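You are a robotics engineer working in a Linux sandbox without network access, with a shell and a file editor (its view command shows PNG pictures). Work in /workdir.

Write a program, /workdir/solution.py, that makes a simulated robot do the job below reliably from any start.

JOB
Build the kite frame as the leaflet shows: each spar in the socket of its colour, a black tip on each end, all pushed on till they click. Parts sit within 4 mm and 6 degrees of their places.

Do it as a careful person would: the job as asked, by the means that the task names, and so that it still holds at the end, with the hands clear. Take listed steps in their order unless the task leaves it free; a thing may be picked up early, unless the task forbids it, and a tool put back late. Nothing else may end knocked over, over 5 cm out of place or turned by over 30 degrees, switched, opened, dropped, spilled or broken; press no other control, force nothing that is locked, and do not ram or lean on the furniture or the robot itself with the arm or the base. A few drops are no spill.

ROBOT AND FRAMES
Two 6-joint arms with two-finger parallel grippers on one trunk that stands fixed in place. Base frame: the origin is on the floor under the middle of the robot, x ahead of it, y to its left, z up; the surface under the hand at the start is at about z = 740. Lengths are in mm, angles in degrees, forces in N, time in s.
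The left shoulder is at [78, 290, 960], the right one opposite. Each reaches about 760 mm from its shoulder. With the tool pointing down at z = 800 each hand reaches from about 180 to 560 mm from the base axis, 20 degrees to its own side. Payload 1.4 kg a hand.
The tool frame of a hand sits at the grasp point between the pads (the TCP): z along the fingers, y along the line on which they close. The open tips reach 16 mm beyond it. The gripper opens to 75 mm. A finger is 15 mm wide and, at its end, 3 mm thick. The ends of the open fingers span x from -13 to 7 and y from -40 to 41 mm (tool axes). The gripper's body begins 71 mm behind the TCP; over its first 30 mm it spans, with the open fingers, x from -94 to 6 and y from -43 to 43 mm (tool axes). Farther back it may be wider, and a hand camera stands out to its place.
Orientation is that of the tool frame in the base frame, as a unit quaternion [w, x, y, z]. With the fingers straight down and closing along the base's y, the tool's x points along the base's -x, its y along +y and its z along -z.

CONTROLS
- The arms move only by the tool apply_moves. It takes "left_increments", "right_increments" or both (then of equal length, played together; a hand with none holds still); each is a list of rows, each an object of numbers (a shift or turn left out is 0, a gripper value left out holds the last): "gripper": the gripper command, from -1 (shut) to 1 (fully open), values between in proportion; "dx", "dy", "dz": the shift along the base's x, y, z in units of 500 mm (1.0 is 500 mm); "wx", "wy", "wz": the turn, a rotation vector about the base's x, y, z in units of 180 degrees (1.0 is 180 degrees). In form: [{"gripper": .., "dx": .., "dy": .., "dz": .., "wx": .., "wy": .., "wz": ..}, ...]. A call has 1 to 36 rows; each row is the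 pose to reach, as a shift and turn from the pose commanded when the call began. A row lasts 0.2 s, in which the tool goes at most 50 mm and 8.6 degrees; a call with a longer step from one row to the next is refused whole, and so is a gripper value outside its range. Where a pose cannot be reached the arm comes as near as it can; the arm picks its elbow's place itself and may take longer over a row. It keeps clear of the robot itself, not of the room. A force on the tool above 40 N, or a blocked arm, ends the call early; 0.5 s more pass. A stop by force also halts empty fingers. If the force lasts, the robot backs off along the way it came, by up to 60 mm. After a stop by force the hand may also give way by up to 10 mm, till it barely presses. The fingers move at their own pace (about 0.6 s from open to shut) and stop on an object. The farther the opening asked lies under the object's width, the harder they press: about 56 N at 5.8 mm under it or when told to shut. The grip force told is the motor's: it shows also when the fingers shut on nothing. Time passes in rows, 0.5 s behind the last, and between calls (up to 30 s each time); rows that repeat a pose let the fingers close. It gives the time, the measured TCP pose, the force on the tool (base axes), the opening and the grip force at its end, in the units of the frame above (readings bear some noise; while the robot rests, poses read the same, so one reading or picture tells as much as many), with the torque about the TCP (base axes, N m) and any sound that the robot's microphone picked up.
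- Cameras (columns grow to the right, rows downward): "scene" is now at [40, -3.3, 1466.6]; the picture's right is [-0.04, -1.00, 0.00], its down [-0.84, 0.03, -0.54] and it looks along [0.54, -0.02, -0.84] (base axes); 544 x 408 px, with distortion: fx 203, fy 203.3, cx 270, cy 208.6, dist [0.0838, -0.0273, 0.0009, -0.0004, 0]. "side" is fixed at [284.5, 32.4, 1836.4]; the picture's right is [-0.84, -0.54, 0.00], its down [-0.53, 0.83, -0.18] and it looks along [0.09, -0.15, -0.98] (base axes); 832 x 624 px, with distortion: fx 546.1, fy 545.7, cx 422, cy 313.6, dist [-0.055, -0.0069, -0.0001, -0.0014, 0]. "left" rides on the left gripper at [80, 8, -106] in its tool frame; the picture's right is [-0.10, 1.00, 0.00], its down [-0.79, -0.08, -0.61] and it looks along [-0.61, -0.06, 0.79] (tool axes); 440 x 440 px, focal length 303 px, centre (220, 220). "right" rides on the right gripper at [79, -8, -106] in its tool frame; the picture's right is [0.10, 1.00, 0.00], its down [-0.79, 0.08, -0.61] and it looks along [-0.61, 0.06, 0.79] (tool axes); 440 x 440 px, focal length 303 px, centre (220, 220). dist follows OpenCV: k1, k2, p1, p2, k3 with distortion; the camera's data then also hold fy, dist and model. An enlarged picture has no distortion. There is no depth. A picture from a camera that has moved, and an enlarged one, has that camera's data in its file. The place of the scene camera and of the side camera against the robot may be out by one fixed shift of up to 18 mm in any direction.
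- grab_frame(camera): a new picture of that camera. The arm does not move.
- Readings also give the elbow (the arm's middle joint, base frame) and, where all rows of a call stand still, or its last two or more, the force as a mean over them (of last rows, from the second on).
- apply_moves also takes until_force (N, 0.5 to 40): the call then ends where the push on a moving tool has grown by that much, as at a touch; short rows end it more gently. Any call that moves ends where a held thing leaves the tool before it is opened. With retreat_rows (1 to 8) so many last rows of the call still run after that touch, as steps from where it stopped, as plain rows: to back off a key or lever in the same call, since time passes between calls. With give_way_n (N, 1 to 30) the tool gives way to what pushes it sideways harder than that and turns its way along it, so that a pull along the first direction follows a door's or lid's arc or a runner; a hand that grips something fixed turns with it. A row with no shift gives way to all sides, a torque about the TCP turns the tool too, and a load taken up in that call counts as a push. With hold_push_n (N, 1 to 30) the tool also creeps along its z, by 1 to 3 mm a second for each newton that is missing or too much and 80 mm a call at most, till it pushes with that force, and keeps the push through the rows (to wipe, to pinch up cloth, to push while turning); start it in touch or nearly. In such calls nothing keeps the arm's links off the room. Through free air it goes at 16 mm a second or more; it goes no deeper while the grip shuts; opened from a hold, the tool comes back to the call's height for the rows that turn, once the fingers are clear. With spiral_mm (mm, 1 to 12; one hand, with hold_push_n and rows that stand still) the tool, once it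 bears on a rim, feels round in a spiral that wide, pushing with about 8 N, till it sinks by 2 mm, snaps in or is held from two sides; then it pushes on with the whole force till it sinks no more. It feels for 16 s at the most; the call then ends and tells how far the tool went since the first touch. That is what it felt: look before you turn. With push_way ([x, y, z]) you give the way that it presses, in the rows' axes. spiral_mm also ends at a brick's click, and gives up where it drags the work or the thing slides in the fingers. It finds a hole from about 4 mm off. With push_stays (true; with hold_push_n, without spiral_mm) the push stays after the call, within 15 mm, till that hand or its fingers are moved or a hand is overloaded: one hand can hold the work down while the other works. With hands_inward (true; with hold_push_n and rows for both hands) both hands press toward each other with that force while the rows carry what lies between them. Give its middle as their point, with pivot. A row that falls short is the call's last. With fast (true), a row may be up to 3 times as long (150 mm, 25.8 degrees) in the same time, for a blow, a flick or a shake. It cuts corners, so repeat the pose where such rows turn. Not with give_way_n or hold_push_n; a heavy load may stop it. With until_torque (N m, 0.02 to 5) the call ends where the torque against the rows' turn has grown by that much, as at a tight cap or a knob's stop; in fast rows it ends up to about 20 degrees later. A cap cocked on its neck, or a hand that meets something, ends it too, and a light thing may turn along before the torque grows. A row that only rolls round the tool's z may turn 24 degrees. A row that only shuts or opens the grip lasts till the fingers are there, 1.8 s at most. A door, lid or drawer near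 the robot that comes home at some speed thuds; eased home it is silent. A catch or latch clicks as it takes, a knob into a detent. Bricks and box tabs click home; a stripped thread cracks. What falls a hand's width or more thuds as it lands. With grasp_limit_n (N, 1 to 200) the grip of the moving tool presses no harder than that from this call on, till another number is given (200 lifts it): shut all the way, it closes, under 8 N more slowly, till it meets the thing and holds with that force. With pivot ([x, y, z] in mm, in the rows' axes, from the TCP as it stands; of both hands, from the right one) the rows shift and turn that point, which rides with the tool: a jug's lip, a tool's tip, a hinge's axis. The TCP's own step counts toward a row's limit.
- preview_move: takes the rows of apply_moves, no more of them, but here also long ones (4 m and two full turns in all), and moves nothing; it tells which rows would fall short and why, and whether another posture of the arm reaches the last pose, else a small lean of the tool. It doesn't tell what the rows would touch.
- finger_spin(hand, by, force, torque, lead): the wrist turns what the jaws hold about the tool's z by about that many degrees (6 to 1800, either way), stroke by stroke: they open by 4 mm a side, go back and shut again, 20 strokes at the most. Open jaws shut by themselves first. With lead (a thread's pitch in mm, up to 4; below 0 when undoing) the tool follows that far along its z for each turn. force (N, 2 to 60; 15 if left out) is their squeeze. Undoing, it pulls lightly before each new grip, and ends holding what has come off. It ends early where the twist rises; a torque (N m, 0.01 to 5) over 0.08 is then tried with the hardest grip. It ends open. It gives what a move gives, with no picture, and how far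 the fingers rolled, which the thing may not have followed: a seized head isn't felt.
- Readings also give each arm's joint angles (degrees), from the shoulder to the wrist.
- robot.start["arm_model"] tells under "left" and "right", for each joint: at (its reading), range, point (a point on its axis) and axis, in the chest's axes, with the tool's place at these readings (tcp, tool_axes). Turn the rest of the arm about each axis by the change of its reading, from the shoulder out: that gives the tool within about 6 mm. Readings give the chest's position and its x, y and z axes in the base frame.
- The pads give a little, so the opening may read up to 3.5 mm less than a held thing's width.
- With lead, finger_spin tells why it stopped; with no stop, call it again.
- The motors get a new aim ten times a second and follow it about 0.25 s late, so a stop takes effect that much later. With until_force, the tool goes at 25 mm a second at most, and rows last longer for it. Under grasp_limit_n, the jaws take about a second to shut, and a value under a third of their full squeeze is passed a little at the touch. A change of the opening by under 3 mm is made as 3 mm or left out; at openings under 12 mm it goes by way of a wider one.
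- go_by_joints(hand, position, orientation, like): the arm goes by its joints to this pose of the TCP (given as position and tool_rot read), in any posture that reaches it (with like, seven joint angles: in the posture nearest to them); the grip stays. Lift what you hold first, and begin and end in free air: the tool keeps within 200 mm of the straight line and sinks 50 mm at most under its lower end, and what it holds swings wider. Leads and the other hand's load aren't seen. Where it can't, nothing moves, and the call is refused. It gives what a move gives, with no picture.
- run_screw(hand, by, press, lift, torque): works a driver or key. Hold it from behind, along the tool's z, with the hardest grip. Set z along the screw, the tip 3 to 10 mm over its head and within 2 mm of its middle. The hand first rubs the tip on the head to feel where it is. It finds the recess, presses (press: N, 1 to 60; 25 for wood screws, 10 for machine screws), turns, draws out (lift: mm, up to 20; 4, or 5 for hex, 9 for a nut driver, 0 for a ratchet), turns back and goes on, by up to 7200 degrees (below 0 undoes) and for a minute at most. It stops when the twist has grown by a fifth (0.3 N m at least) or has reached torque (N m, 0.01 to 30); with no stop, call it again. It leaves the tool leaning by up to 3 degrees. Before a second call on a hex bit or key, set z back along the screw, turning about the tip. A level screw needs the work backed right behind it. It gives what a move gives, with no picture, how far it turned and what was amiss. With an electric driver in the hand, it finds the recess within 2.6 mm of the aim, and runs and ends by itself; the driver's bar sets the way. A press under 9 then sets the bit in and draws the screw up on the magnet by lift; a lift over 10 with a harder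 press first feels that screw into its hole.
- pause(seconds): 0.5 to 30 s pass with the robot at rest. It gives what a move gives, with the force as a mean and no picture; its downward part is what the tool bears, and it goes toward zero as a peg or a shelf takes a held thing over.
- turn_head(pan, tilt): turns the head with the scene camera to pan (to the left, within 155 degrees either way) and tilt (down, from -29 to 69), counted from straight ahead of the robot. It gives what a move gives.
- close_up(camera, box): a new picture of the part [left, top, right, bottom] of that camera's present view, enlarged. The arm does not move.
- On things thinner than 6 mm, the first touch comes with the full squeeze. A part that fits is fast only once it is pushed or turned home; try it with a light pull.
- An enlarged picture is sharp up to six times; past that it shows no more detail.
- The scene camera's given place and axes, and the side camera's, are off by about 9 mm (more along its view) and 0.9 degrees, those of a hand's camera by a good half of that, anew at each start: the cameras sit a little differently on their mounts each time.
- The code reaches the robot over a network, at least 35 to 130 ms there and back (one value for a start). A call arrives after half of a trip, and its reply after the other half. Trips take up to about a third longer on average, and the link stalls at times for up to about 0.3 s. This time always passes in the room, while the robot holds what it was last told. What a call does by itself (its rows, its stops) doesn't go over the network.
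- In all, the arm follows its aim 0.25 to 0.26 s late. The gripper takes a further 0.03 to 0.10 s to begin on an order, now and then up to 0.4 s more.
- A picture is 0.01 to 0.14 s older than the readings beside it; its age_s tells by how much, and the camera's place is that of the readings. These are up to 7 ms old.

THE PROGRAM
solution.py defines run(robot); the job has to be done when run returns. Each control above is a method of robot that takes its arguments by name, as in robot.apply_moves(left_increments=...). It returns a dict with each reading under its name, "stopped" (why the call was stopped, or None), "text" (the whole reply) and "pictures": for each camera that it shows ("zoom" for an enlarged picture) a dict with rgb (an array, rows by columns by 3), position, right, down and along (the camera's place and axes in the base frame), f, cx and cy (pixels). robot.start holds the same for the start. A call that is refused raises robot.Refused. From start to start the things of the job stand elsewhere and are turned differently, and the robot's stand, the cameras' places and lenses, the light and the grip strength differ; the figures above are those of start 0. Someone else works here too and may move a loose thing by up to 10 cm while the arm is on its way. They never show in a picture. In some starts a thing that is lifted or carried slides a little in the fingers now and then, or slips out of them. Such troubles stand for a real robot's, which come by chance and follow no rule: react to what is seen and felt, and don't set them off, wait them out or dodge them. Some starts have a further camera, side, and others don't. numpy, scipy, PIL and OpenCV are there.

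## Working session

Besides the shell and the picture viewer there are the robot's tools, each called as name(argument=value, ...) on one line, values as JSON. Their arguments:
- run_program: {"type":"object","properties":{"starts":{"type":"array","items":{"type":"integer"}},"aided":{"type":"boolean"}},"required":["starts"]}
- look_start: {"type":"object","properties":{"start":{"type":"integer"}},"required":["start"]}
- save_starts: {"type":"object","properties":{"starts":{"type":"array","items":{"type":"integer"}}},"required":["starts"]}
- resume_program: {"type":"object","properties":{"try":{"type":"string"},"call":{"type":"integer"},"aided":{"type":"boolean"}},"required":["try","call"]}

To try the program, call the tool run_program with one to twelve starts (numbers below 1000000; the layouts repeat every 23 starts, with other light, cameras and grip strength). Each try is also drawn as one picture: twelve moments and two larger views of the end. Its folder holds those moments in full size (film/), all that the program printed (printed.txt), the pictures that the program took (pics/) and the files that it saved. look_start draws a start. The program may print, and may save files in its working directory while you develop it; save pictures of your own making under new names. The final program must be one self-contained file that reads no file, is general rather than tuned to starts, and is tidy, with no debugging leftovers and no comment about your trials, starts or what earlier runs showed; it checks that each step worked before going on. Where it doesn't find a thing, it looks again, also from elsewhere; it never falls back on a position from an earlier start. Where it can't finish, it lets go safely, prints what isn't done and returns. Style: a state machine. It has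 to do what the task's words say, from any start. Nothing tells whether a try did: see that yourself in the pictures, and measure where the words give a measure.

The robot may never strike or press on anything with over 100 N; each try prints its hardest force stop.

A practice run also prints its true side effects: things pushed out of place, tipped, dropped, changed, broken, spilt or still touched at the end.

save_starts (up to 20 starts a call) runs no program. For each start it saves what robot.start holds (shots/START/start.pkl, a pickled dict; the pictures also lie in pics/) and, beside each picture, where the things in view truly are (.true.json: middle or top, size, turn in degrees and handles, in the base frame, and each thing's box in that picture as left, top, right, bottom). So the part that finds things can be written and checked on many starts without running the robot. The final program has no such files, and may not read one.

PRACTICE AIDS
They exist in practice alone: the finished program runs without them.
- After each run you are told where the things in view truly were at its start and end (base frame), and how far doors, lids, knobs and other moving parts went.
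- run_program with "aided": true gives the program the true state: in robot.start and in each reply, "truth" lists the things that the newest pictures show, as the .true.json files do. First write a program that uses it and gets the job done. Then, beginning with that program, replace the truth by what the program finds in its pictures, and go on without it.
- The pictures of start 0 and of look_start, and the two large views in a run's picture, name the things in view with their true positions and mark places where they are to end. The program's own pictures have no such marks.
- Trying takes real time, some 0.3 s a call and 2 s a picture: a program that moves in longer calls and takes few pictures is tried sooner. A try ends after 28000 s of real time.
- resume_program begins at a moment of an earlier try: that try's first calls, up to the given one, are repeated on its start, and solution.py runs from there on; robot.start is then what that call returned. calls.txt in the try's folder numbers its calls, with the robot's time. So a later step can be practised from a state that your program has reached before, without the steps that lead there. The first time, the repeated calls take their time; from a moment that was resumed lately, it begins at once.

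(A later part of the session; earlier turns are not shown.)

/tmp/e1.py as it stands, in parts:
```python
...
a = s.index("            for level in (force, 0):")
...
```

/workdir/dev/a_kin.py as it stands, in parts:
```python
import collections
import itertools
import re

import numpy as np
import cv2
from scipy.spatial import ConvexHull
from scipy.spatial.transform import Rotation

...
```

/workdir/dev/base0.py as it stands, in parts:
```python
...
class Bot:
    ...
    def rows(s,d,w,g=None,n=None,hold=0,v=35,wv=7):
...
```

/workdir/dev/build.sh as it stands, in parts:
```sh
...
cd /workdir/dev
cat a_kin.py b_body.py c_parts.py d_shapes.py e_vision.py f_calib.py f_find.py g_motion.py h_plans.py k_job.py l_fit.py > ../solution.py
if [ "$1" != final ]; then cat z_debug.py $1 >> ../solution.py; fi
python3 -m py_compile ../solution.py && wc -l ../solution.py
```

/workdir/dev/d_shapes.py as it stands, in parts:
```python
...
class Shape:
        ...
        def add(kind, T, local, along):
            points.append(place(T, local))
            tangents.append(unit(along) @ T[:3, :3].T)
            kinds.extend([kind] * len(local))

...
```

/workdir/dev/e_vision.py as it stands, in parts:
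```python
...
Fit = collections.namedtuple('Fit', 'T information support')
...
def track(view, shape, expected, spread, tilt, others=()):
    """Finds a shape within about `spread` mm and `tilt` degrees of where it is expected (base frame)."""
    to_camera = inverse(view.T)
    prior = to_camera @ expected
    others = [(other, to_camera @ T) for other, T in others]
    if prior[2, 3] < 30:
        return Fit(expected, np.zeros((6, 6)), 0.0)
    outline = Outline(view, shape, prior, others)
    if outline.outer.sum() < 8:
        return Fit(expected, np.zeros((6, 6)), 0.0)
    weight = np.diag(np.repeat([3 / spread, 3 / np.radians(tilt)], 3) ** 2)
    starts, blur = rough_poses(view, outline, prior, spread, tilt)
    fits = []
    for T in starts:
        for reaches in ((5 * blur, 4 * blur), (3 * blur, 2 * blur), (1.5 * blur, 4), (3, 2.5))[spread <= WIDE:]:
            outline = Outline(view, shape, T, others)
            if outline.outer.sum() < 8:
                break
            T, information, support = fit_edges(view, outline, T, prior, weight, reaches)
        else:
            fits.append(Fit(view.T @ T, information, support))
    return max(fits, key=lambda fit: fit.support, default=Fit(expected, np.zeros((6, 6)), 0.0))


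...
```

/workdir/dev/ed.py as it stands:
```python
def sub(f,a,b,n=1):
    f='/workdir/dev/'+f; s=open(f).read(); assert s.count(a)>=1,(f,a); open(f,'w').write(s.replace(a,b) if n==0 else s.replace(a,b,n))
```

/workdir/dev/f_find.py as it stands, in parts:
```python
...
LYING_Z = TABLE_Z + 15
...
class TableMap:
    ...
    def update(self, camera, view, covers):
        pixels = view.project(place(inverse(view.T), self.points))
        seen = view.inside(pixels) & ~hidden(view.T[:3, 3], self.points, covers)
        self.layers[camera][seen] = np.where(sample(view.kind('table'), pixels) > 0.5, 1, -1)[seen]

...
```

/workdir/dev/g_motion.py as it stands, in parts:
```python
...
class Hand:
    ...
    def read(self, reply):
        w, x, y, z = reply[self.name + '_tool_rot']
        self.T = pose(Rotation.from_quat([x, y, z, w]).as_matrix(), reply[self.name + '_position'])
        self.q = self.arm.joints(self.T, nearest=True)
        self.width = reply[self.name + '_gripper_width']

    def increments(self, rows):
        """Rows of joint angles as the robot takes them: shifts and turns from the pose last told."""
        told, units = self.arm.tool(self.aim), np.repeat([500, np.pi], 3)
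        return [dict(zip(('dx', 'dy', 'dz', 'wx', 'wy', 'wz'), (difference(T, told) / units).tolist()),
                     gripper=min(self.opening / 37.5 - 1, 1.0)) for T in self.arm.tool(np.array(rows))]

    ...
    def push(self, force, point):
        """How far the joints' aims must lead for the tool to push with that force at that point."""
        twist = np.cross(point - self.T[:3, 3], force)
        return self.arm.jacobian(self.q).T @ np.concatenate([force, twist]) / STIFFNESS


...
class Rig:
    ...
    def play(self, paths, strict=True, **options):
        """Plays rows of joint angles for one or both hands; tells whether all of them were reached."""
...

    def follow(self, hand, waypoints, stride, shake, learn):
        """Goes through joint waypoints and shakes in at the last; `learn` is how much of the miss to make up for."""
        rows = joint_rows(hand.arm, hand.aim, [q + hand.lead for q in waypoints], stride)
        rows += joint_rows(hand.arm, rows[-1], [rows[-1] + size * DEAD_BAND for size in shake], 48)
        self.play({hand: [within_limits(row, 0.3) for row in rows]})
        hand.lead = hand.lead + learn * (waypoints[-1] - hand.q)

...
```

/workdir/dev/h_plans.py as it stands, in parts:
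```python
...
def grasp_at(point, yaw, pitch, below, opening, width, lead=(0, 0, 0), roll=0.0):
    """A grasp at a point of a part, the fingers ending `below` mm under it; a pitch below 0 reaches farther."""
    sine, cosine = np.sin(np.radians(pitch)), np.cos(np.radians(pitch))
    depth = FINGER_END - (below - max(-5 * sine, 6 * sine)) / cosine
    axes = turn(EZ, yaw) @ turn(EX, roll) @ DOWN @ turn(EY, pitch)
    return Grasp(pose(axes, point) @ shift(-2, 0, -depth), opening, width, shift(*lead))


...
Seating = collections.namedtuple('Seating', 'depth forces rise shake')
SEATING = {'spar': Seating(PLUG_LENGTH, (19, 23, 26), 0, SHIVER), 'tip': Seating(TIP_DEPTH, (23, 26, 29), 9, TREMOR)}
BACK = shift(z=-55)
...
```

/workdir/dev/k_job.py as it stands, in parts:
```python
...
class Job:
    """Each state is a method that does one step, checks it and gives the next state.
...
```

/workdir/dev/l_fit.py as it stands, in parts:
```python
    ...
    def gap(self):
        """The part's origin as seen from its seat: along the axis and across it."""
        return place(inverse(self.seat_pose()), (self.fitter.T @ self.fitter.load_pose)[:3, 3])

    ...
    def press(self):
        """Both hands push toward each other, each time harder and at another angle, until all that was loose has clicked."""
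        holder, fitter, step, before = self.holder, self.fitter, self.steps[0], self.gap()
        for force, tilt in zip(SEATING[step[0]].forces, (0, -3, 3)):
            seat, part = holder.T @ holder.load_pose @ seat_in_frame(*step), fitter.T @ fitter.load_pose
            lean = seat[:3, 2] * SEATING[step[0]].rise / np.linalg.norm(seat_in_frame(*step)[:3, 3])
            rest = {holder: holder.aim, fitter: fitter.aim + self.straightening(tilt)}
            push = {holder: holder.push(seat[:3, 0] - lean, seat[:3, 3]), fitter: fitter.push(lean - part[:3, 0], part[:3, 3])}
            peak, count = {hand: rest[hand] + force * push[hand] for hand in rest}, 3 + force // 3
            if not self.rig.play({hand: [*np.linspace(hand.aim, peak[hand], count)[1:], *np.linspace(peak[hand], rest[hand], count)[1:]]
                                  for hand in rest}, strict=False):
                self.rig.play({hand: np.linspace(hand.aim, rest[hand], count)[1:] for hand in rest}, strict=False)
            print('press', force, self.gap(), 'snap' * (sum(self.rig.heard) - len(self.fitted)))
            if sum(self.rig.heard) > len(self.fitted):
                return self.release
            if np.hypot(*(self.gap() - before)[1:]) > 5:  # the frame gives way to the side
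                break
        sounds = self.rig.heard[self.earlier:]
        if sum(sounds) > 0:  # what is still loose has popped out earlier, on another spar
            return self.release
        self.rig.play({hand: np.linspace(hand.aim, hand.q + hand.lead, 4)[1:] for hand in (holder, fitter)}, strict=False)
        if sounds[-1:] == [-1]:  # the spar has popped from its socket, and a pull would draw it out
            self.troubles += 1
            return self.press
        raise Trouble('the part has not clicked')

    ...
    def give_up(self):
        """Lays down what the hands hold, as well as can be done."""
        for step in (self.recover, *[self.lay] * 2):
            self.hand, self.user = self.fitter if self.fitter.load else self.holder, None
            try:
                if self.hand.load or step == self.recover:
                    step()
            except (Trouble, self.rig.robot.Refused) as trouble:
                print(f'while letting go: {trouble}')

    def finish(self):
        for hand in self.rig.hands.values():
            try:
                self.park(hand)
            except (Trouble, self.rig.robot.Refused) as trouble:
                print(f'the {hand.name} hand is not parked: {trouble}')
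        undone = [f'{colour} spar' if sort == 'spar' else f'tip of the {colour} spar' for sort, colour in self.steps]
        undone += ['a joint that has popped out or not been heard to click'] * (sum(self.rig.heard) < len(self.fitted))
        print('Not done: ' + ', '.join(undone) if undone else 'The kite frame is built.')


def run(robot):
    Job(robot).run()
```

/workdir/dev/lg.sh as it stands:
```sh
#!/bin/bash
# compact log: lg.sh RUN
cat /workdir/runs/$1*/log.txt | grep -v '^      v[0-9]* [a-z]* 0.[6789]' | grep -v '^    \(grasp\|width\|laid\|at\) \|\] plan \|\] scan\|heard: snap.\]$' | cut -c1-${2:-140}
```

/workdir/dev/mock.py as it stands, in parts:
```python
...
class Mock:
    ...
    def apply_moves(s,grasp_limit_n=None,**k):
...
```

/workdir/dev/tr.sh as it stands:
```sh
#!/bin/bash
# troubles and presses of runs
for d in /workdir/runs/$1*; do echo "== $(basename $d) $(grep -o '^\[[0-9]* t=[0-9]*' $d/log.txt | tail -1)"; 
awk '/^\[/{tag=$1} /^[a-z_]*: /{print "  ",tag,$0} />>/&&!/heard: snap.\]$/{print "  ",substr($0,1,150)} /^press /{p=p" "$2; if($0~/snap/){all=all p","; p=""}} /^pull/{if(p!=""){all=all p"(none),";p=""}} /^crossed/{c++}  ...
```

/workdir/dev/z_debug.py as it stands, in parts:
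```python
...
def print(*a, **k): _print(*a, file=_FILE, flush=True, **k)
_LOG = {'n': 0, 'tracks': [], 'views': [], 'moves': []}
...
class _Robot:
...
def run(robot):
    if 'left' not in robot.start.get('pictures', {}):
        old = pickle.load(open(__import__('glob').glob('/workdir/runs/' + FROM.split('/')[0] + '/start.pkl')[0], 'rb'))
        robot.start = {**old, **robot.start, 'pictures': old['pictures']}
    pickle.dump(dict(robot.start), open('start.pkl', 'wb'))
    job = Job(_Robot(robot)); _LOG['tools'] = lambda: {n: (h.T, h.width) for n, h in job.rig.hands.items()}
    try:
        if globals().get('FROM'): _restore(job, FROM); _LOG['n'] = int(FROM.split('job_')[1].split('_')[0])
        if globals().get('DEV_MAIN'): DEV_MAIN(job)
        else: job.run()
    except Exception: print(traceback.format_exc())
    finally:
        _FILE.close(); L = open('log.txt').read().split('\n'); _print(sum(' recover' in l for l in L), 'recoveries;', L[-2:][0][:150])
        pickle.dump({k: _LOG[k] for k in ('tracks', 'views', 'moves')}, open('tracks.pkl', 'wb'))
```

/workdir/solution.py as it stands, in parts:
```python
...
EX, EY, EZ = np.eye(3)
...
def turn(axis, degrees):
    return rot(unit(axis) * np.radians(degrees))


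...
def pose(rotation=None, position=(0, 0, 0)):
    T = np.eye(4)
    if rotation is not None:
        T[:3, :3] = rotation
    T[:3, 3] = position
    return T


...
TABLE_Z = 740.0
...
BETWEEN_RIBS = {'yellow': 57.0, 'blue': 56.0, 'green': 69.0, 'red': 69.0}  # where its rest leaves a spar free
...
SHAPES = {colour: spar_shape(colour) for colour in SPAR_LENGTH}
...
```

```bash
cd /workdir/dev; cat f_calib.py f_find.py
```

```text
def fingertip(view, expected):
    """The pixel of a fingertip's apex near the expected one, or None unless a clean grey wedge stands before wood."""
    zoom = view.f / 300
    offsets = np.arange(-65, 65, 0.25) * zoom
    colours = sample(view.balanced(0.8 * zoom), np.dstack(np.meshgrid(offsets, offsets)) + expected)
    warmth = colours[..., 0] - colours[..., 2]
    behind = cv2.morphologyEx(cv2.blur(warmth, (9, 9)), cv2.MORPH_CLOSE, np.ones((1, 141)))
    count, labels, stats, _ = cv2.connectedComponentsWithStats(((warmth < 0.6 * behind) & (behind > 12)).astype(np.uint8))
    for label in np.argsort(-stats[1:, cv2.CC_STAT_AREA])[:3] + 1:
        finger, top = labels == label, stats[label, cv2.CC_STAT_TOP]
        if 16 <= top < len(offsets) - 70:
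            widths = finger[[top + 12, top + 32, top + 64]].sum(1) / 4
            if ((widths > (6, 9.5, 15)) & (widths < (11, 17, 27))).all():
                return expected + [offsets[0] + np.flatnonzero(finger[top + 6]).mean() * 0.25 * zoom, offsets[top]]
    return None


def camera_error(view, tool, opening):
    """How far a hand's camera truly sits from its given place (tool axes), or None if that cannot be seen."""
    apexes = place(inverse(view.T) @ tool, FINGER_APEX * [[1, -1, 1], [1, 1, 1]] + np.outer([-1, 1], EY) * opening / 2)
    pixels = [fingertip(view, pixel) for pixel in view.project(apexes)]
    if any(pixel is None for pixel in pixels):
        return None
    across = [np.eye(3) - np.outer(ray, ray) for ray in view.rays(np.array(pixels))]
    error = np.linalg.solve(sum(across), sum(P @ apex for P, apex in zip(across, apexes)))
    if np.abs(view.project(apexes - error) - pixels).max() > view.f / 120 or np.linalg.norm(error) > 32:
        return None
    return tool[:3, :3].T @ view.T[:3, :3] @ error


# ---------------------------------------------------- finding things on the table
LYING_Z = TABLE_Z + 15
Blob = collections.namedtuple('Blob', 'spot thickness length')


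def hidden(eye, points, balls):
    """Which points the balls hide from an eye."""
    ways = unit(points - eye)
    balls = balls[np.linalg.norm(balls[:, :3] - eye, axis=1) > balls[:, 3] + 35]
    towards = balls[:, :3] - eye
    along = np.maximum(ways @ towards.T, 0)
    return ((towards ** 2).sum(1) - along ** 2 < balls[:, 3] ** 2).any(-1)


def blobs(view, kind, covers):
    """Patches of one kind of surface that lie on the table or on a rest, with their sizes in mm."""
    mask = (view.kind(kind) > 0.5).astype(np.uint8)
    mask = cv2.morphologyEx(mask, cv2.MORPH_CLOSE, np.ones((3, 3), np.uint8))
    count, labels, stats, centres = cv2.connectedComponentsWithStats(mask)
    inward = cv2.distanceTransform(mask, cv2.DIST_L2, 5)
    ground = np.maximum(view.kind('wood'), view.kind('brown'))
    eye, found = view.T[:3, 3], []
    for label in np.flatnonzero(stats[1:, cv2.CC_STAT_AREA] > 25) + 1:
        ray = view.rays(centres[label])
        way = view.T[:3, :3] @ ray
        distance = (LYING_Z - eye[2]) / min(way[2], -1e-3)
        spot, mm = eye + distance * way, distance * ray[2] / view.f
        if not (100 < spot[0] < 830 and abs(spot[1]) < 640) or hidden(eye, spot, covers):
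            continue
        patch = labels == label
        if patch[[0, -1]].any() or patch[:, [0, -1]].any():
            continue
        outward = cv2.distanceTransform((~patch).astype(np.uint8), cv2.DIST_L2, 3) * mm
        ring = (outward > 7) & (outward < 16)
        if ring.any() and ground[ring].mean() > 0.4:
            length = max(cv2.minAreaRect(np.argwhere(patch).astype(np.float32))[1]) * mm
            found.append(Blob(spot, (2 * inward[patch].max() - 1) * mm, length))
    return found


def recognise(view, name, spot, spread, others=()):
    """The best fit of a part that lies near a spot, turned any way; None if nothing there looks like it."""
    middle = shift(*-SORTS[name if name in SORTS else 'spar'].middle)
    fit = max((track(view, SHAPES[name], pose(turn(EZ, yaw), spot) @ middle, spread, 17, others) for yaw in range(0, 360, 30)),
              key=lambda fit: fit.support)
    return fit if fit.support > SURE + 0.17 * (name == 'tip') else None


def sightings(view, covers):
    """Names and places of all that looks like a part in a view."""
    found, sockets = [], []
    for colour in SPAR_LENGTH:
        for blob in blobs(view, colour, covers):
            if 4.5 < blob.thickness < (14.5 if blob.length > 36 else 11.5) and 24 < blob.length < 75:
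                found.append((colour, blob.spot))
            elif 11.5 < blob.thickness < 24:
                sockets.append((colour, blob.spot))
    for _, spot in sockets:
        near = {colour: other for colour, other in sockets if np.linalg.norm(other - spot) < 70}
        if len(near) > 1:
            found.append(('cross', np.mean(list(near.values()), axis=0)))
    return found + [('tip', blob.spot) for blob in blobs(view, 'black', covers)
                    if 6.5 < blob.thickness < 20 and 11 < blob.length < 40]


class TableMap:
    """Where the table top is bare, as the cameras have last seen it."""
    CELL, CORNER = 5.0, np.array([100.0, -650.0])

    def __init__(self):
        cells = np.stack(np.meshgrid(np.arange(140), np.arange(261), indexing='ij'), -1)
        self.points = np.dstack([self.CORNER + self.CELL * cells, np.full(cells.shape[:2], TABLE_Z + 6)])
        self.layers = collections.defaultdict(lambda: np.zeros(cells.shape[:2], int))  # 1 bare, -1 taken, 0 unseen

    def update(self, camera, view, covers):
        pixels = view.project(place(inverse(view.T), self.points))
        seen = view.inside(pixels) & ~hidden(view.T[:3, 3], self.points, covers)
        self.layers[camera][seen] = np.where(sample(view.kind('table'), pixels) > 0.5, 1, -1)[seen]

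    def distances(self, balls):
        """For each cell the distance to the nearest rest, table edge or one of the balls."""
        layers = np.array(list(self.layers.values()))
        bare = ((layers.min(0) >= 0) & (layers.max(0) > 0)).astype(np.uint8)
        bare = cv2.morphologyEx(cv2.medianBlur(bare, 3), cv2.MORPH_OPEN, np.ones((5, 5)))
        bare[[0, -1]] = bare[:, [0, -1]] = 0
        for ball in balls:
            bare[np.linalg.norm(self.points[..., :2] - ball[:2], axis=-1) < ball[3] + 3] = 0
        return (cv2.distanceTransform(bare, cv2.DIST_L2, 5) - cv2.distanceTransform(1 - bare, cv2.DIST_L2, 5)) * self.CELL

    def room(self, distances, balls):
        """The least room around those of the balls (or stacks of them) that are low enough to meet things."""
        cells = np.round((balls[..., :2] - self.CORNER) / self.CELL).astype(int).clip(0, np.array(distances.shape) - 1)
        room = distances[cells[..., 0], cells[..., 1]] - balls[..., 3]
        return np.where(balls[..., 2] - balls[..., 3] < CLUTTER_Z, room, np.inf).min(-1)
```

```bash
cd /workdir; for r in 031 032 033; do dev/tr.sh $r | grep presses | cut -c1-120; done; dev/lg.sh 035_start159 150 | grep -B22 -A12 "blocked" | grep -v "^      v"
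```

```text
   presses:  19, 19, 19, 19, 23, 23, 23, 23, crossings 9 close_ins 26
   presses:  19, 19, 19, 19, 23, 23, 23, 23 25 27, crossings 10 close_ins 37
   presses:  19, 19, 19, 19, 23, 23, 23, 23, crossings 12 close_ins 36
   presses:  19, 19, 19, 19, 23, 23 25 27, 23 25, 23, crossings 13 close_ins 41
   presses:  19, 19, 19, 19, 23, 23, 23, 23, crossings 9 close_ins 25
   presses:  19, 19, 19, 19, 23, 23, 23, 23, crossings 8 close_ins 19
   presses:  19, 19, 19 23, 19, 23, 23, crossings 9 close_ins 42
   presses:  19, 19, 19, 19, 23, 23, 23, 23, crossings 9 close_ins 23
   presses:  19, 19, 19, 19, 23, 23, 23, 23, crossings 14 close_ins 34
   presses:  19, 19, 19, 19, 23, 23, 23, 23, crossings 9 close_ins 30
   presses:  19, 19, 19, 19, 23, 23, 23, 23, crossings 11 close_ins 32
   presses:  19, 19, 19, 19, 23, 23, 23, 23, crossings 11 close_ins 28
   presses:  19, 19, 19, 19, 23, 23, 23, 23, crossings 10 close_ins 37
   presses:  19, 19, 19, 19, 23, 23, 23, 23, crossings 14 close_ins 46
   presses:  19, 19, 19, 19, 23 26 29(none), 23, 23, 23, 23, crossings 15 close_ins 51
   presses:  19, 19, 19, 19, 23, 23, 23, 23, crossings 12 close_ins 34
   presses:  19, 19, 19, 19, 23, 23, 23, 23, crossings 10 close_ins 21
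   presses:  19, 19, 19, 19, 23, 23, 23, 23, crossings 13 close_ins 36
   presses:  19, 19, 19, 19, 23 26, 23, 23 26 29(none), 23, 23, crossings 15 close_ins 58
   presses:  19, 19, 19, 19, 23 26 29(none), 23 26 29(none), 23 26 29(none), 23 26 29(none), crossings 12 close_ins 31
   presses:  19, 19, 19, 19, 23, 23, 23, 23, crossings 8 close_ins 24
   presses:  19, 19, 19, 19, 23 26 29(none), 23 26 29(none), crossings 15 close_ins 110
   presses:  19, 19, 19, 19, 23, 23, 23, 23, crossings 13 close_ins 50
   presses:  19, 19, 19, 19, 23, 23, 23, 23, crossings 10 close_ins 34
   presses:  19, 19, 19, 19, 23 26 29 23, 23, 23, 23, crossings 9 close_ins 24
   presses:  19, 19, 19, 19, 23, 23, 23, 23, crossings 10 close_ins 24
   presses:  19, 19, 19, 19, 23 26 29 23, 23, 23 26 29 23 26 29 23 26, 23 26 29 23, crossings 12 close_ins 38
   presses:  19, 19, 19, 19, 23, 23, 23, 23, crossings 9 close_ins 24
   presses:  19, 19, 19, 19, 23, 23 26 29 23, 23, 23, crossings 9 close_ins 24
   presses:  19, 19, 19, 19, 23, 23, 23, 23, crossings 10 close_ins 25
   presses:  19, 19, 19, 19, 23, 23, 23, 23, crossings 8 close_ins 22
   presses:  19, 19, 19, 19, 23, 23, 23, 23, crossings 12 close_ins 36
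   presses:  19, 19, 19, 19, 23 26 29, 23, 23, 23, crossings 10 close_ins 36
   presses:  19, 19, 19, 19, 23, 23, 23, 23, crossings 9 close_ins 27
   presses:  19, 19, 19, 19, 23, 23, 23, 23, crossings 10 close_ins 27
   presses:  19, 19, 19, 19, 23 26 29 23 26 29 23, 23, 23 26 29 23 26, 23, crossings 12 close_ins 33
[304 t=606] press   
press 23 [-11.8   0.5  -0.3] snap
[305 t=610] release   
[308 t=619] pick tip [249.2  30.8 747. ] right
[317 t=638] present   
      closed [13.  -1.7 -3.5]
[324 t=654] align   
      closed [ 8.3  0.1 -2.3]
      closed [ 7.  -1.7  0.6]
      closed [ 5.6  1.3 -0.2]
      closed [7.6 0.6 1. ]
[333 t=665] insert   
crossed [0.5 1.5 0.3]
in [-7.5  4.4 -1.5]
seen [-7.6  3.1 -2.4]
[336 t=671] press   
press 23 [-10.5   2.7  -3.2] 
press 26 [-10.7   3.1  -3.7] 
   >> 339 stopped in row 13 (right hand): the arm was blocked; the commanded pose is now the measured one ['heard: pop', 'stopped in row 13 (right han
press 29 [-11.8  -0.1 -10.6] 
[341 t=687] press   
press 23 [-11.4   0.  -13.6] 
press 26 [-12.7  -0.4 -14.5] snap
[343 t=696] release   
[346 t=703] inspect tip [ 577.9 -321.7  755. ] 
[350 t=708] pick tip [ 576.3 -318.7  723.8] right
[359 t=729] lay   right
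[366 t=742] pick tip [ 329.2 -390.8  747. ] right
```

```bash
cd /workdir; dev/lg.sh 035_start157 150 | awk '/^\[/{split($1,a,"["); n=a[2]+0} n>=335 && n<=450' | grep -v "closed" | cut -c1-100 | tail -70
```

```text
[339 t=658] insert   
crossed [-5.8  0.5 -0.1]
in [-11.    1.5  -0.5]
seen [-11.1   3.1  -2.2]
[342 t=663] press   
press 23 [-11.    3.8  -1.6] 
press 26 [-13.1   2.4  -2.2] snap
[344 t=672] release   
[347 t=679] inspect tip [ 507.2 -168.4  755. ] 
[351 t=685] pick tip [ 490.4 -145.8  762.2] right
      v88 tip 0.29 d [-15.    0.9   2.6] a 1.8
      v89 tip 0.44 d [ 9.1 -3.4  0.1] a 7.5
[359 t=704] lay   right
[366 t=716] pick tip [410.8 -10.8 747. ] right
      v90 tip 0.59 d [-0.1  8.3  3. ] a 3.5
      v91 tip 0.53 d [ 1.2 -2.7 -0.6] a 2.1
[374 t=733] present   
[382 t=751] align   
[385 t=754] insert   
crossed [-1.7  2.4 -0. ]
in [-10.9   2.8  -0.2]
seen [-11.2   4.3  -2.3]
[389 t=763] align   
[392 t=765] insert   
crossed [-0.7 -1.7  2.7]
in [-1.7 -1.   4.4]
[395 t=774] align   
[402 t=782] insert   
crossed [-10.4   3.8  -1.6]
in [-11.4   4.   -1.2]
      v104 end 0.52 d [ 0.  -1.5  2.3] a 0.2
seen [-11.8   4.9  -3. ]
[406 t=791] align   
[411 t=797] insert   
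crossed [-9.2 -3.4  4.2]
in [-22.   -3.3   4.6]
[414 t=805] align   
[419 t=810] insert   
crossed [-9.3  4.3 -2. ]
in [-10.8   4.7  -1. ]
      v111 end 0.51 d [ 0.  -1.1  2. ] a 0.2
seen [-11.2   5.2  -2.5]
insert: the part does not find its seat
[422 t=816] recover   
back [ 0.7  5.3 -4.4]
back [22.1  5.5 -2.5]
[428 t=830] present   
[435 t=844] align   
      v117 tip 1.02 d [ 0.2  0.5 -0.6] a 0.5
[442 t=852] insert   
crossed [-9.4 -0.2 -0. ]
in [-12.    0.7   0.8]
seen [-11.2   3.9  -2.6]
[446 t=860] align   
      v122 tip 1.01 d [0.  0.5 0.7] a 0.6
```

```bash
cd /workdir/dev; cp l_fit.py bak/l_fit_035.py; sed -i "/^ *print('      closed'/d; /^ *print('crossed'/d; /^ *print('in', /d; /^ *print('seen'/d; /^ *print('press'/d; /^ *print('back'/d" l_fit.py; grep -n "print(" *_*.py | grep -v "^t\|^z_\|^x_"; PYTHONPATH=. python3 - <<'EOF'
from ed import sub
sub('h_plans.py', "(23, 26, 29)", "(23, 26, 26)")
sub('a_kin.py', "import collections\n", '''"""Builds the kite frame: the left hand holds the cross by its fin, the right hand presses in the spars and then the tips.

The arms are soft and their readings coarse, so every pick and every fit is steered by the hands' cameras,
and a joint counts as made only when it has been heard to click. The state machine is the class Job.
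"""
import collections
''')
sub('a_kin.py', "import numpy as np\nimport cv2\n", "import cv2\nimport numpy as np\n")
sub('l_fit.py', """        for step in (self.recover, *[self.lay] * 2):
""", """        for step in (self.recover, *[self.lay] * 4):
""")
sub('l_fit.py', """        print('Not done: '""", """        undone += [f'laying down the {hand.load.name}' for hand in self.rig.hands.values() if hand.load]
        print('Not done: '""")
sub('l_fit.py', '''"""Both hands push toward each other, each time harder and at another angle, until all that was loose has clicked."""''', '''"""Both hands push toward each other, each time at another angle, until all that was loose has clicked."""''')
sub('z_debug.py', "def run(robot):", '''def _after(cls, name, text):
    f = getattr(cls, name)
    def g(self, *a, **k):
        r = f(self, *a, **k); t = text(_LOG['job'], a, k)
        if t: print(*t)
        return r
    setattr(cls, name, g)
_after(Rig, 'close_in', lambda j, a, k: ('      closed', j.gap()))
_after(Job, 'creep', lambda j, a, k: ('crossed' if k else 'in' if a[0] < 0 else 'back', j.gap()))
_after(Job, 'sight', lambda j, a, k: k and ('seen', j.gap()))
_after(Job, 'straightening', lambda j, a, k: _LOG.update(tilt=a[0]))
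_after(Rig, 'play', lambda j, a, k: _LOG['state'] == 'press' and 'tilt' in _LOG and ('press', _LOG.pop('tilt'), j.gap(), 'snap' * (sum(j.rig.heard) - len(j.fitted))))
def run(robot):''')
sub('z_debug.py', "job = Job(_Robot(robot));", "job = _LOG['job'] = Job(_Robot(robot));")
EOF
./build.sh final; python3 -m pyflakes ../solution.py 2>&1 | head; awk 'length>130' ../solution.py | wc -l; awk 'length>135{print FILENAME": "FNR": "length}' a_kin.py b_body.py c_parts.py d_shapes.py e_vision.py f_calib.py f_find.py g_motion.py h_plans.py k_job.py l_fit.py
```

```text
k_job.py:27:                print(f'{state.__name__}: {trouble}')
l_fit.py:184:                print(f'while letting go: {trouble}')
l_fit.py:191:                print(f'the {hand.name} hand is not parked: {trouble}')
l_fit.py:194:        print('Not done: ' + ', '.join(undone) if undone else 'The kite frame is built.')
1682 ../solution.py
python3.13: No module named pyflakes
3
h_plans.py: 29: 137
l_fit.py: 125: 136
```

```bash
cd /workdir/dev; python3 - <<'EOF'
import ast,re,collections
src=open('../solution.py').read(); t=ast.parse(src)
names=set()
for n in ast.walk(t):
    if isinstance(n,(ast.FunctionDef,ast.ClassDef)): names.add(n.name)
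    if isinstance(n,ast.Name) and isinstance(n.ctx,ast.Store): names.add(n.id)
    if isinstance(n,ast.Attribute) and isinstance(n.ctx,ast.Store): names.add(n.attr)
    if isinstance(n,ast.arg): names.add(n.arg)
print([n for n in names if len(re.findall(r'\b'+n+r'\b',src))<2])
# unused locals
for f in ast.walk(t):
    if isinstance(f,ast.FunctionDef):
        st={n.id for n in ast.walk(f) if isinstance(n,ast.Name) and isinstance(n.ctx,ast.Store)}|{a.arg for a in f.args.args}
        ld={n.id for n in ast.walk(f) if isinstance(n,ast.Name) and isinstance(n.ctx,ast.Load)}
        u=st-ld-{'_','self'}
        if u: print(f.name,u)
EOF
grep -n "information" ../solution.py | cut -c1-140; awk 'length>125{print FILENAME": "FNR": "$0}' a_kin.py b_body.py c_parts.py d_shapes.py e_vision.py f_calib.py f_find.py g_motion.py h_plans.py k_job.py l_fit.py
```

```text
[]
fingertip {'count'}
blobs {'count'}
537:    """Draws a pose onto the picture's edges; gives it with its information matrix and its support."""
548:            information = J.T @ (trust[:, None] * J)
549:            T = nudged(T, np.linalg.solve(information + weight, J.T @ (trust * miss) - weight @ difference(T, prior)))
552:    return T, information, support
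606:Fit = collections.namedtuple('Fit', 'T information support')
628:            T, information, support = fit_edges(view, outline, T, prior, weight, reaches)
630:            fits.append(Fit(view.T @ T, information, support))
f_find.py: 46:     fit = max((track(view, SHAPES[name], pose(turn(EZ, yaw), spot) @ middle, spread, 17, others) for yaw in range(0, 360, 30)),
g_motion.py: 166:             reply = self.robot.apply_moves(**{hand.name + '_increments': hand.increments(rows) for hand, rows in chunks.items()},
g_motion.py: 172:             short = [int(row) for rows in re.findall(r'as the arm can: row ([\d, ]+)', reply['text']) for row in rows.split(',')]
h_plans.py: 29:             yield cost + yaw / 18, grasp_at([BETWEEN_RIBS[name] + aside + (3 if yaw else -3), 0, 0], yaw, pitch, 7.5, 24, 4.8, roll=roll)
k_job.py: 111:             size = min(whole.size[0], 0.5 * whole.size[0] * whole.f / np.linalg.norm(whole.T[:3, 3] - (450, 0, TABLE_Z)) * 1.6)
k_job.py: 143:         patches = [np.array([x, y, LYING_Z]) for x, ys in ((400, (400, 140, -140, -400)), (600, (-400, -140, 140, 400))) for y in ys]
l_fit.py: 123:             push = {holder: holder.push(seat[:3, 0] - lean, seat[:3, 3]), fitter: fitter.push(lean - part[:3, 0], part[:3, 3])}
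l_fit.py: 125:             if not self.rig.play({hand: [*np.linspace(hand.aim, peak[hand], count)[1:], *np.linspace(peak[hand], rest[hand], count)[1:]]
```

```bash
cd /workdir/dev; mkdir -p bak/c10; cp [a-l]_*.py bak/c10/; PYTHONPATH=. python3 - <<'EOF'
from ed import sub
import re
sub('e_vision.py', 'gives it with its information matrix and its support."""', 'gives it with its support."""')
sub('e_vision.py', "    return T, information, support\n", "    return T, support\n")
sub('e_vision.py', "'T information support'", "'T support'")
sub('e_vision.py', "T, information, support = fit_edges", "T, support = fit_edges")
sub('e_vision.py', "Fit(view.T @ T, information, support)", "Fit(view.T @ T, support)")
s=open('e_vision.py').read().replace("Fit(expected, np.zeros((6, 6)), 0.0)", "Fit(expected, 0.0)"); open('e_vision.py','w').write(s)
sub('f_calib.py', "count, labels, stats, _ =", "_, labels, stats, _ =")
sub('f_find.py', "count, labels, stats, centres =", "_, labels, stats, centres =")
sub('f_find.py', """    fit = max((track(view, SHAPES[name], pose(turn(EZ, yaw), spot) @ middle, spread, 17, others) for yaw in range(0, 360, 30)),
              key=lambda fit: fit.support)
""", """    guesses = [pose(turn(EZ, yaw), spot) @ middle for yaw in range(0, 360, 30)]
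    fit = max((track(view, SHAPES[name], guess, spread, 17, others) for guess in guesses), key=lambda fit: fit.support)
""")
sub('g_motion.py', """            reply = self.robot.apply_moves(**{hand.name + '_increments': hand.increments(rows) for hand, rows in chunks.items()},
                                           **options)
""", """            moves = {hand.name + '_increments': hand.increments(rows) for hand, rows in chunks.items()}
            reply = self.robot.apply_moves(**moves, **options)
""")
sub('g_motion.py', """            short = [int(row) for rows in re.findall(r'as the arm can: row ([\\d, ]+)', reply['text']) for row in rows.split(',')]
""", """            short = [int(row) for numbers in re.findall(r'as the arm can: row ([\\d, ]+)', reply['text'])
                     for row in numbers.split(',')]
""")
sub('h_plans.py', """            yield cost + yaw / 18, grasp_at([BETWEEN_RIBS[name] + aside + (3 if yaw else -3), 0, 0], yaw, pitch, 7.5, 24, 4.8, roll=roll)
""", """            along = BETWEEN_RIBS[name] + aside + (3 if yaw else -3)
            yield cost + yaw / 18, grasp_at([along, 0, 0], yaw, pitch, 7.5, 24, 4.8, roll=roll)
""")
sub('k_job.py', """            size = min(whole.size[0], 0.5 * whole.size[0] * whole.f / np.linalg.norm(whole.T[:3, 3] - (450, 0, TABLE_Z)) * 1.6)
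            size = np.round(whole.size * size / whole.size[0])
""", """            size = np.round(whole.size * min(1, 0.8 * whole.f / np.linalg.norm(whole.T[:3, 3] - (450, 0, TABLE_Z))))
""")
sub('k_job.py', """        patches = [np.array([x, y, LYING_Z]) for x, ys in ((400, (400, 140, -140, -400)), (600, (-400, -140, 140, 400))) for y in ys]
""", """        patches = [np.array([x, way * y, LYING_Z]) for x, way in ((400, -1), (600, 1)) for y in (-400, -140, 140, 400)]
""")
sub('l_fit.py', """            push = {holder: holder.push(seat[:3, 0] - lean, seat[:3, 3]), fitter: fitter.push(lean - part[:3, 0], part[:3, 3])}
            peak, count = {hand: rest[hand] + force * push[hand] for hand in rest}, 3 + force // 3
            if not self.rig.play({hand: [*np.linspace(hand.aim, peak[hand], count)[1:], *np.linspace(peak[hand], rest[hand], count)[1:]]
                                  for hand in rest}, strict=False):
                self.rig.play({hand: np.linspace(hand.aim, rest[hand], count)[1:] for hand in rest}, strict=False)
""", """            peak = {holder: rest[holder] + holder.push(force * (seat[:3, 0] - lean), seat[:3, 3]),
                    fitter: rest[fitter] + fitter.push(force * (lean - part[:3, 0]), part[:3, 3])}
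            if not self.rig.ramp([peak, rest], 2 + force // 3):
                self.rig.ramp([rest], 2 + force // 3)
""")
sub('l_fit.py', """        self.rig.play({hand: np.linspace(hand.aim, hand.q + hand.lead, 4)[1:] for hand in (holder, fitter)}, strict=False)
""", """        self.rig.ramp([{hand: hand.q + hand.lead for hand in (holder, fitter)}], 3)
""")
sub('g_motion.py', """    def follow(self, hand, waypoints, stride, shake, learn):
""", """    def ramp(self, stages, count):
        \"\"\"Takes both hands' aims through the stages, in `count` even rows to each; tells whether nothing stopped them.\"\"\"
        aims = {hand: [hand.aim] + [stage[hand] for stage in stages] for hand in stages[0]}
        return self.play({hand: np.vstack([np.linspace(a, b, count + 1)[1:] for a, b in zip(way, way[1:])])
                          for hand, way in aims.items()}, strict=False)

    def follow(self, hand, waypoints, stride, shake, learn):
""")
EOF
./build.sh final; cd ..; cat dev/mock.py | head -30; OMP_NUM_THREADS=1 python3 - <<'EOF'
src=open('/workdir/solution.py').read(); g={}; exec(src,g); print('ok')
EOF
grep -n -i "debug\|trial\|start [0-9]\|run [0-9]\|TODO\|open(" solution.py
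```

```text
1688 ../solution.py
# kinematic dry run of the whole job on the saved layouts, with vision replaced by the truth
import sys,os,pickle,json,glob,time
src=''.join(open(f'/workdir/dev/{f}.py').read() for f in 'a_kin b_body c_parts d_shapes e_vision f_calib f_find g_motion h_plans k_job l_fit'.split())
exec(src); np.set_printoptions(precision=0,suppress=True,linewidth=200)
class Refused(Exception): pass
def layout(i):
    th={}
    for f in glob.glob(f'/workdir/shots/{i}/pics/*.true.json'):
        for t in json.load(open(f))['things']: th[(t['name'],tuple(t['centre']))]=t
    return list(th.values())
class Mock:
    Refused=Refused
    def __init__(s,i,rng=None):
        s.start=pickle.load(open(f'/workdir/shots/{i}/start.pkl','rb')); s.r=dict(s.start); s.n=s.pics=s.rows=0; s.things=[]; s.rests=[]; s.held={}; s.min={}
        s.T={h:Hand(h,s.start).T for h in SIDE}
        for t in layout(i):
            c=np.array(t['centre']); n=t['name']
            if n=='centre cross': s.things.append(['cross',pose(turn(EZ,t['yaw']),c-[0,0,7])])
            elif n=='spar tip': s.things.append(['tip',pose(turn(EZ,t['yaw']+90),c)@shift(-13)])
            elif n.endswith(' spar'): s.things.append([n.split()[0],pose(turn(EZ,t['yaw']+90),c)@shift(-t['size'][2]/2)])
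            elif n in('spar rest','tip board'): s.rests.append((pose(turn(EZ,t['yaw']),c),np.array(t['size'])/2))
    def apply_moves(s,grasp_limit_n=None,**k):
        s.n+=1
        for key,rows in k.items():
            h=key.split('_')[0]; T0=P=s.T[h]; assert 1<=len(rows)<=36; s.rows+=len(rows)
            for r in rows:
                T=nudged(T0,np.array([r[a] for a in('dx','dy','dz','wx','wy','wz')])*np.repeat([500,np.pi],3)); d,a=pose_gap(T,P); P=T
                if d>50 or a>8.6: raise Refused(f'step {d:.0f} {a:.1f}')
                assert -1<=r['gripper']<=1
            s.T[h]=T; w=(r['gripper']+1)*37.5
ok
```

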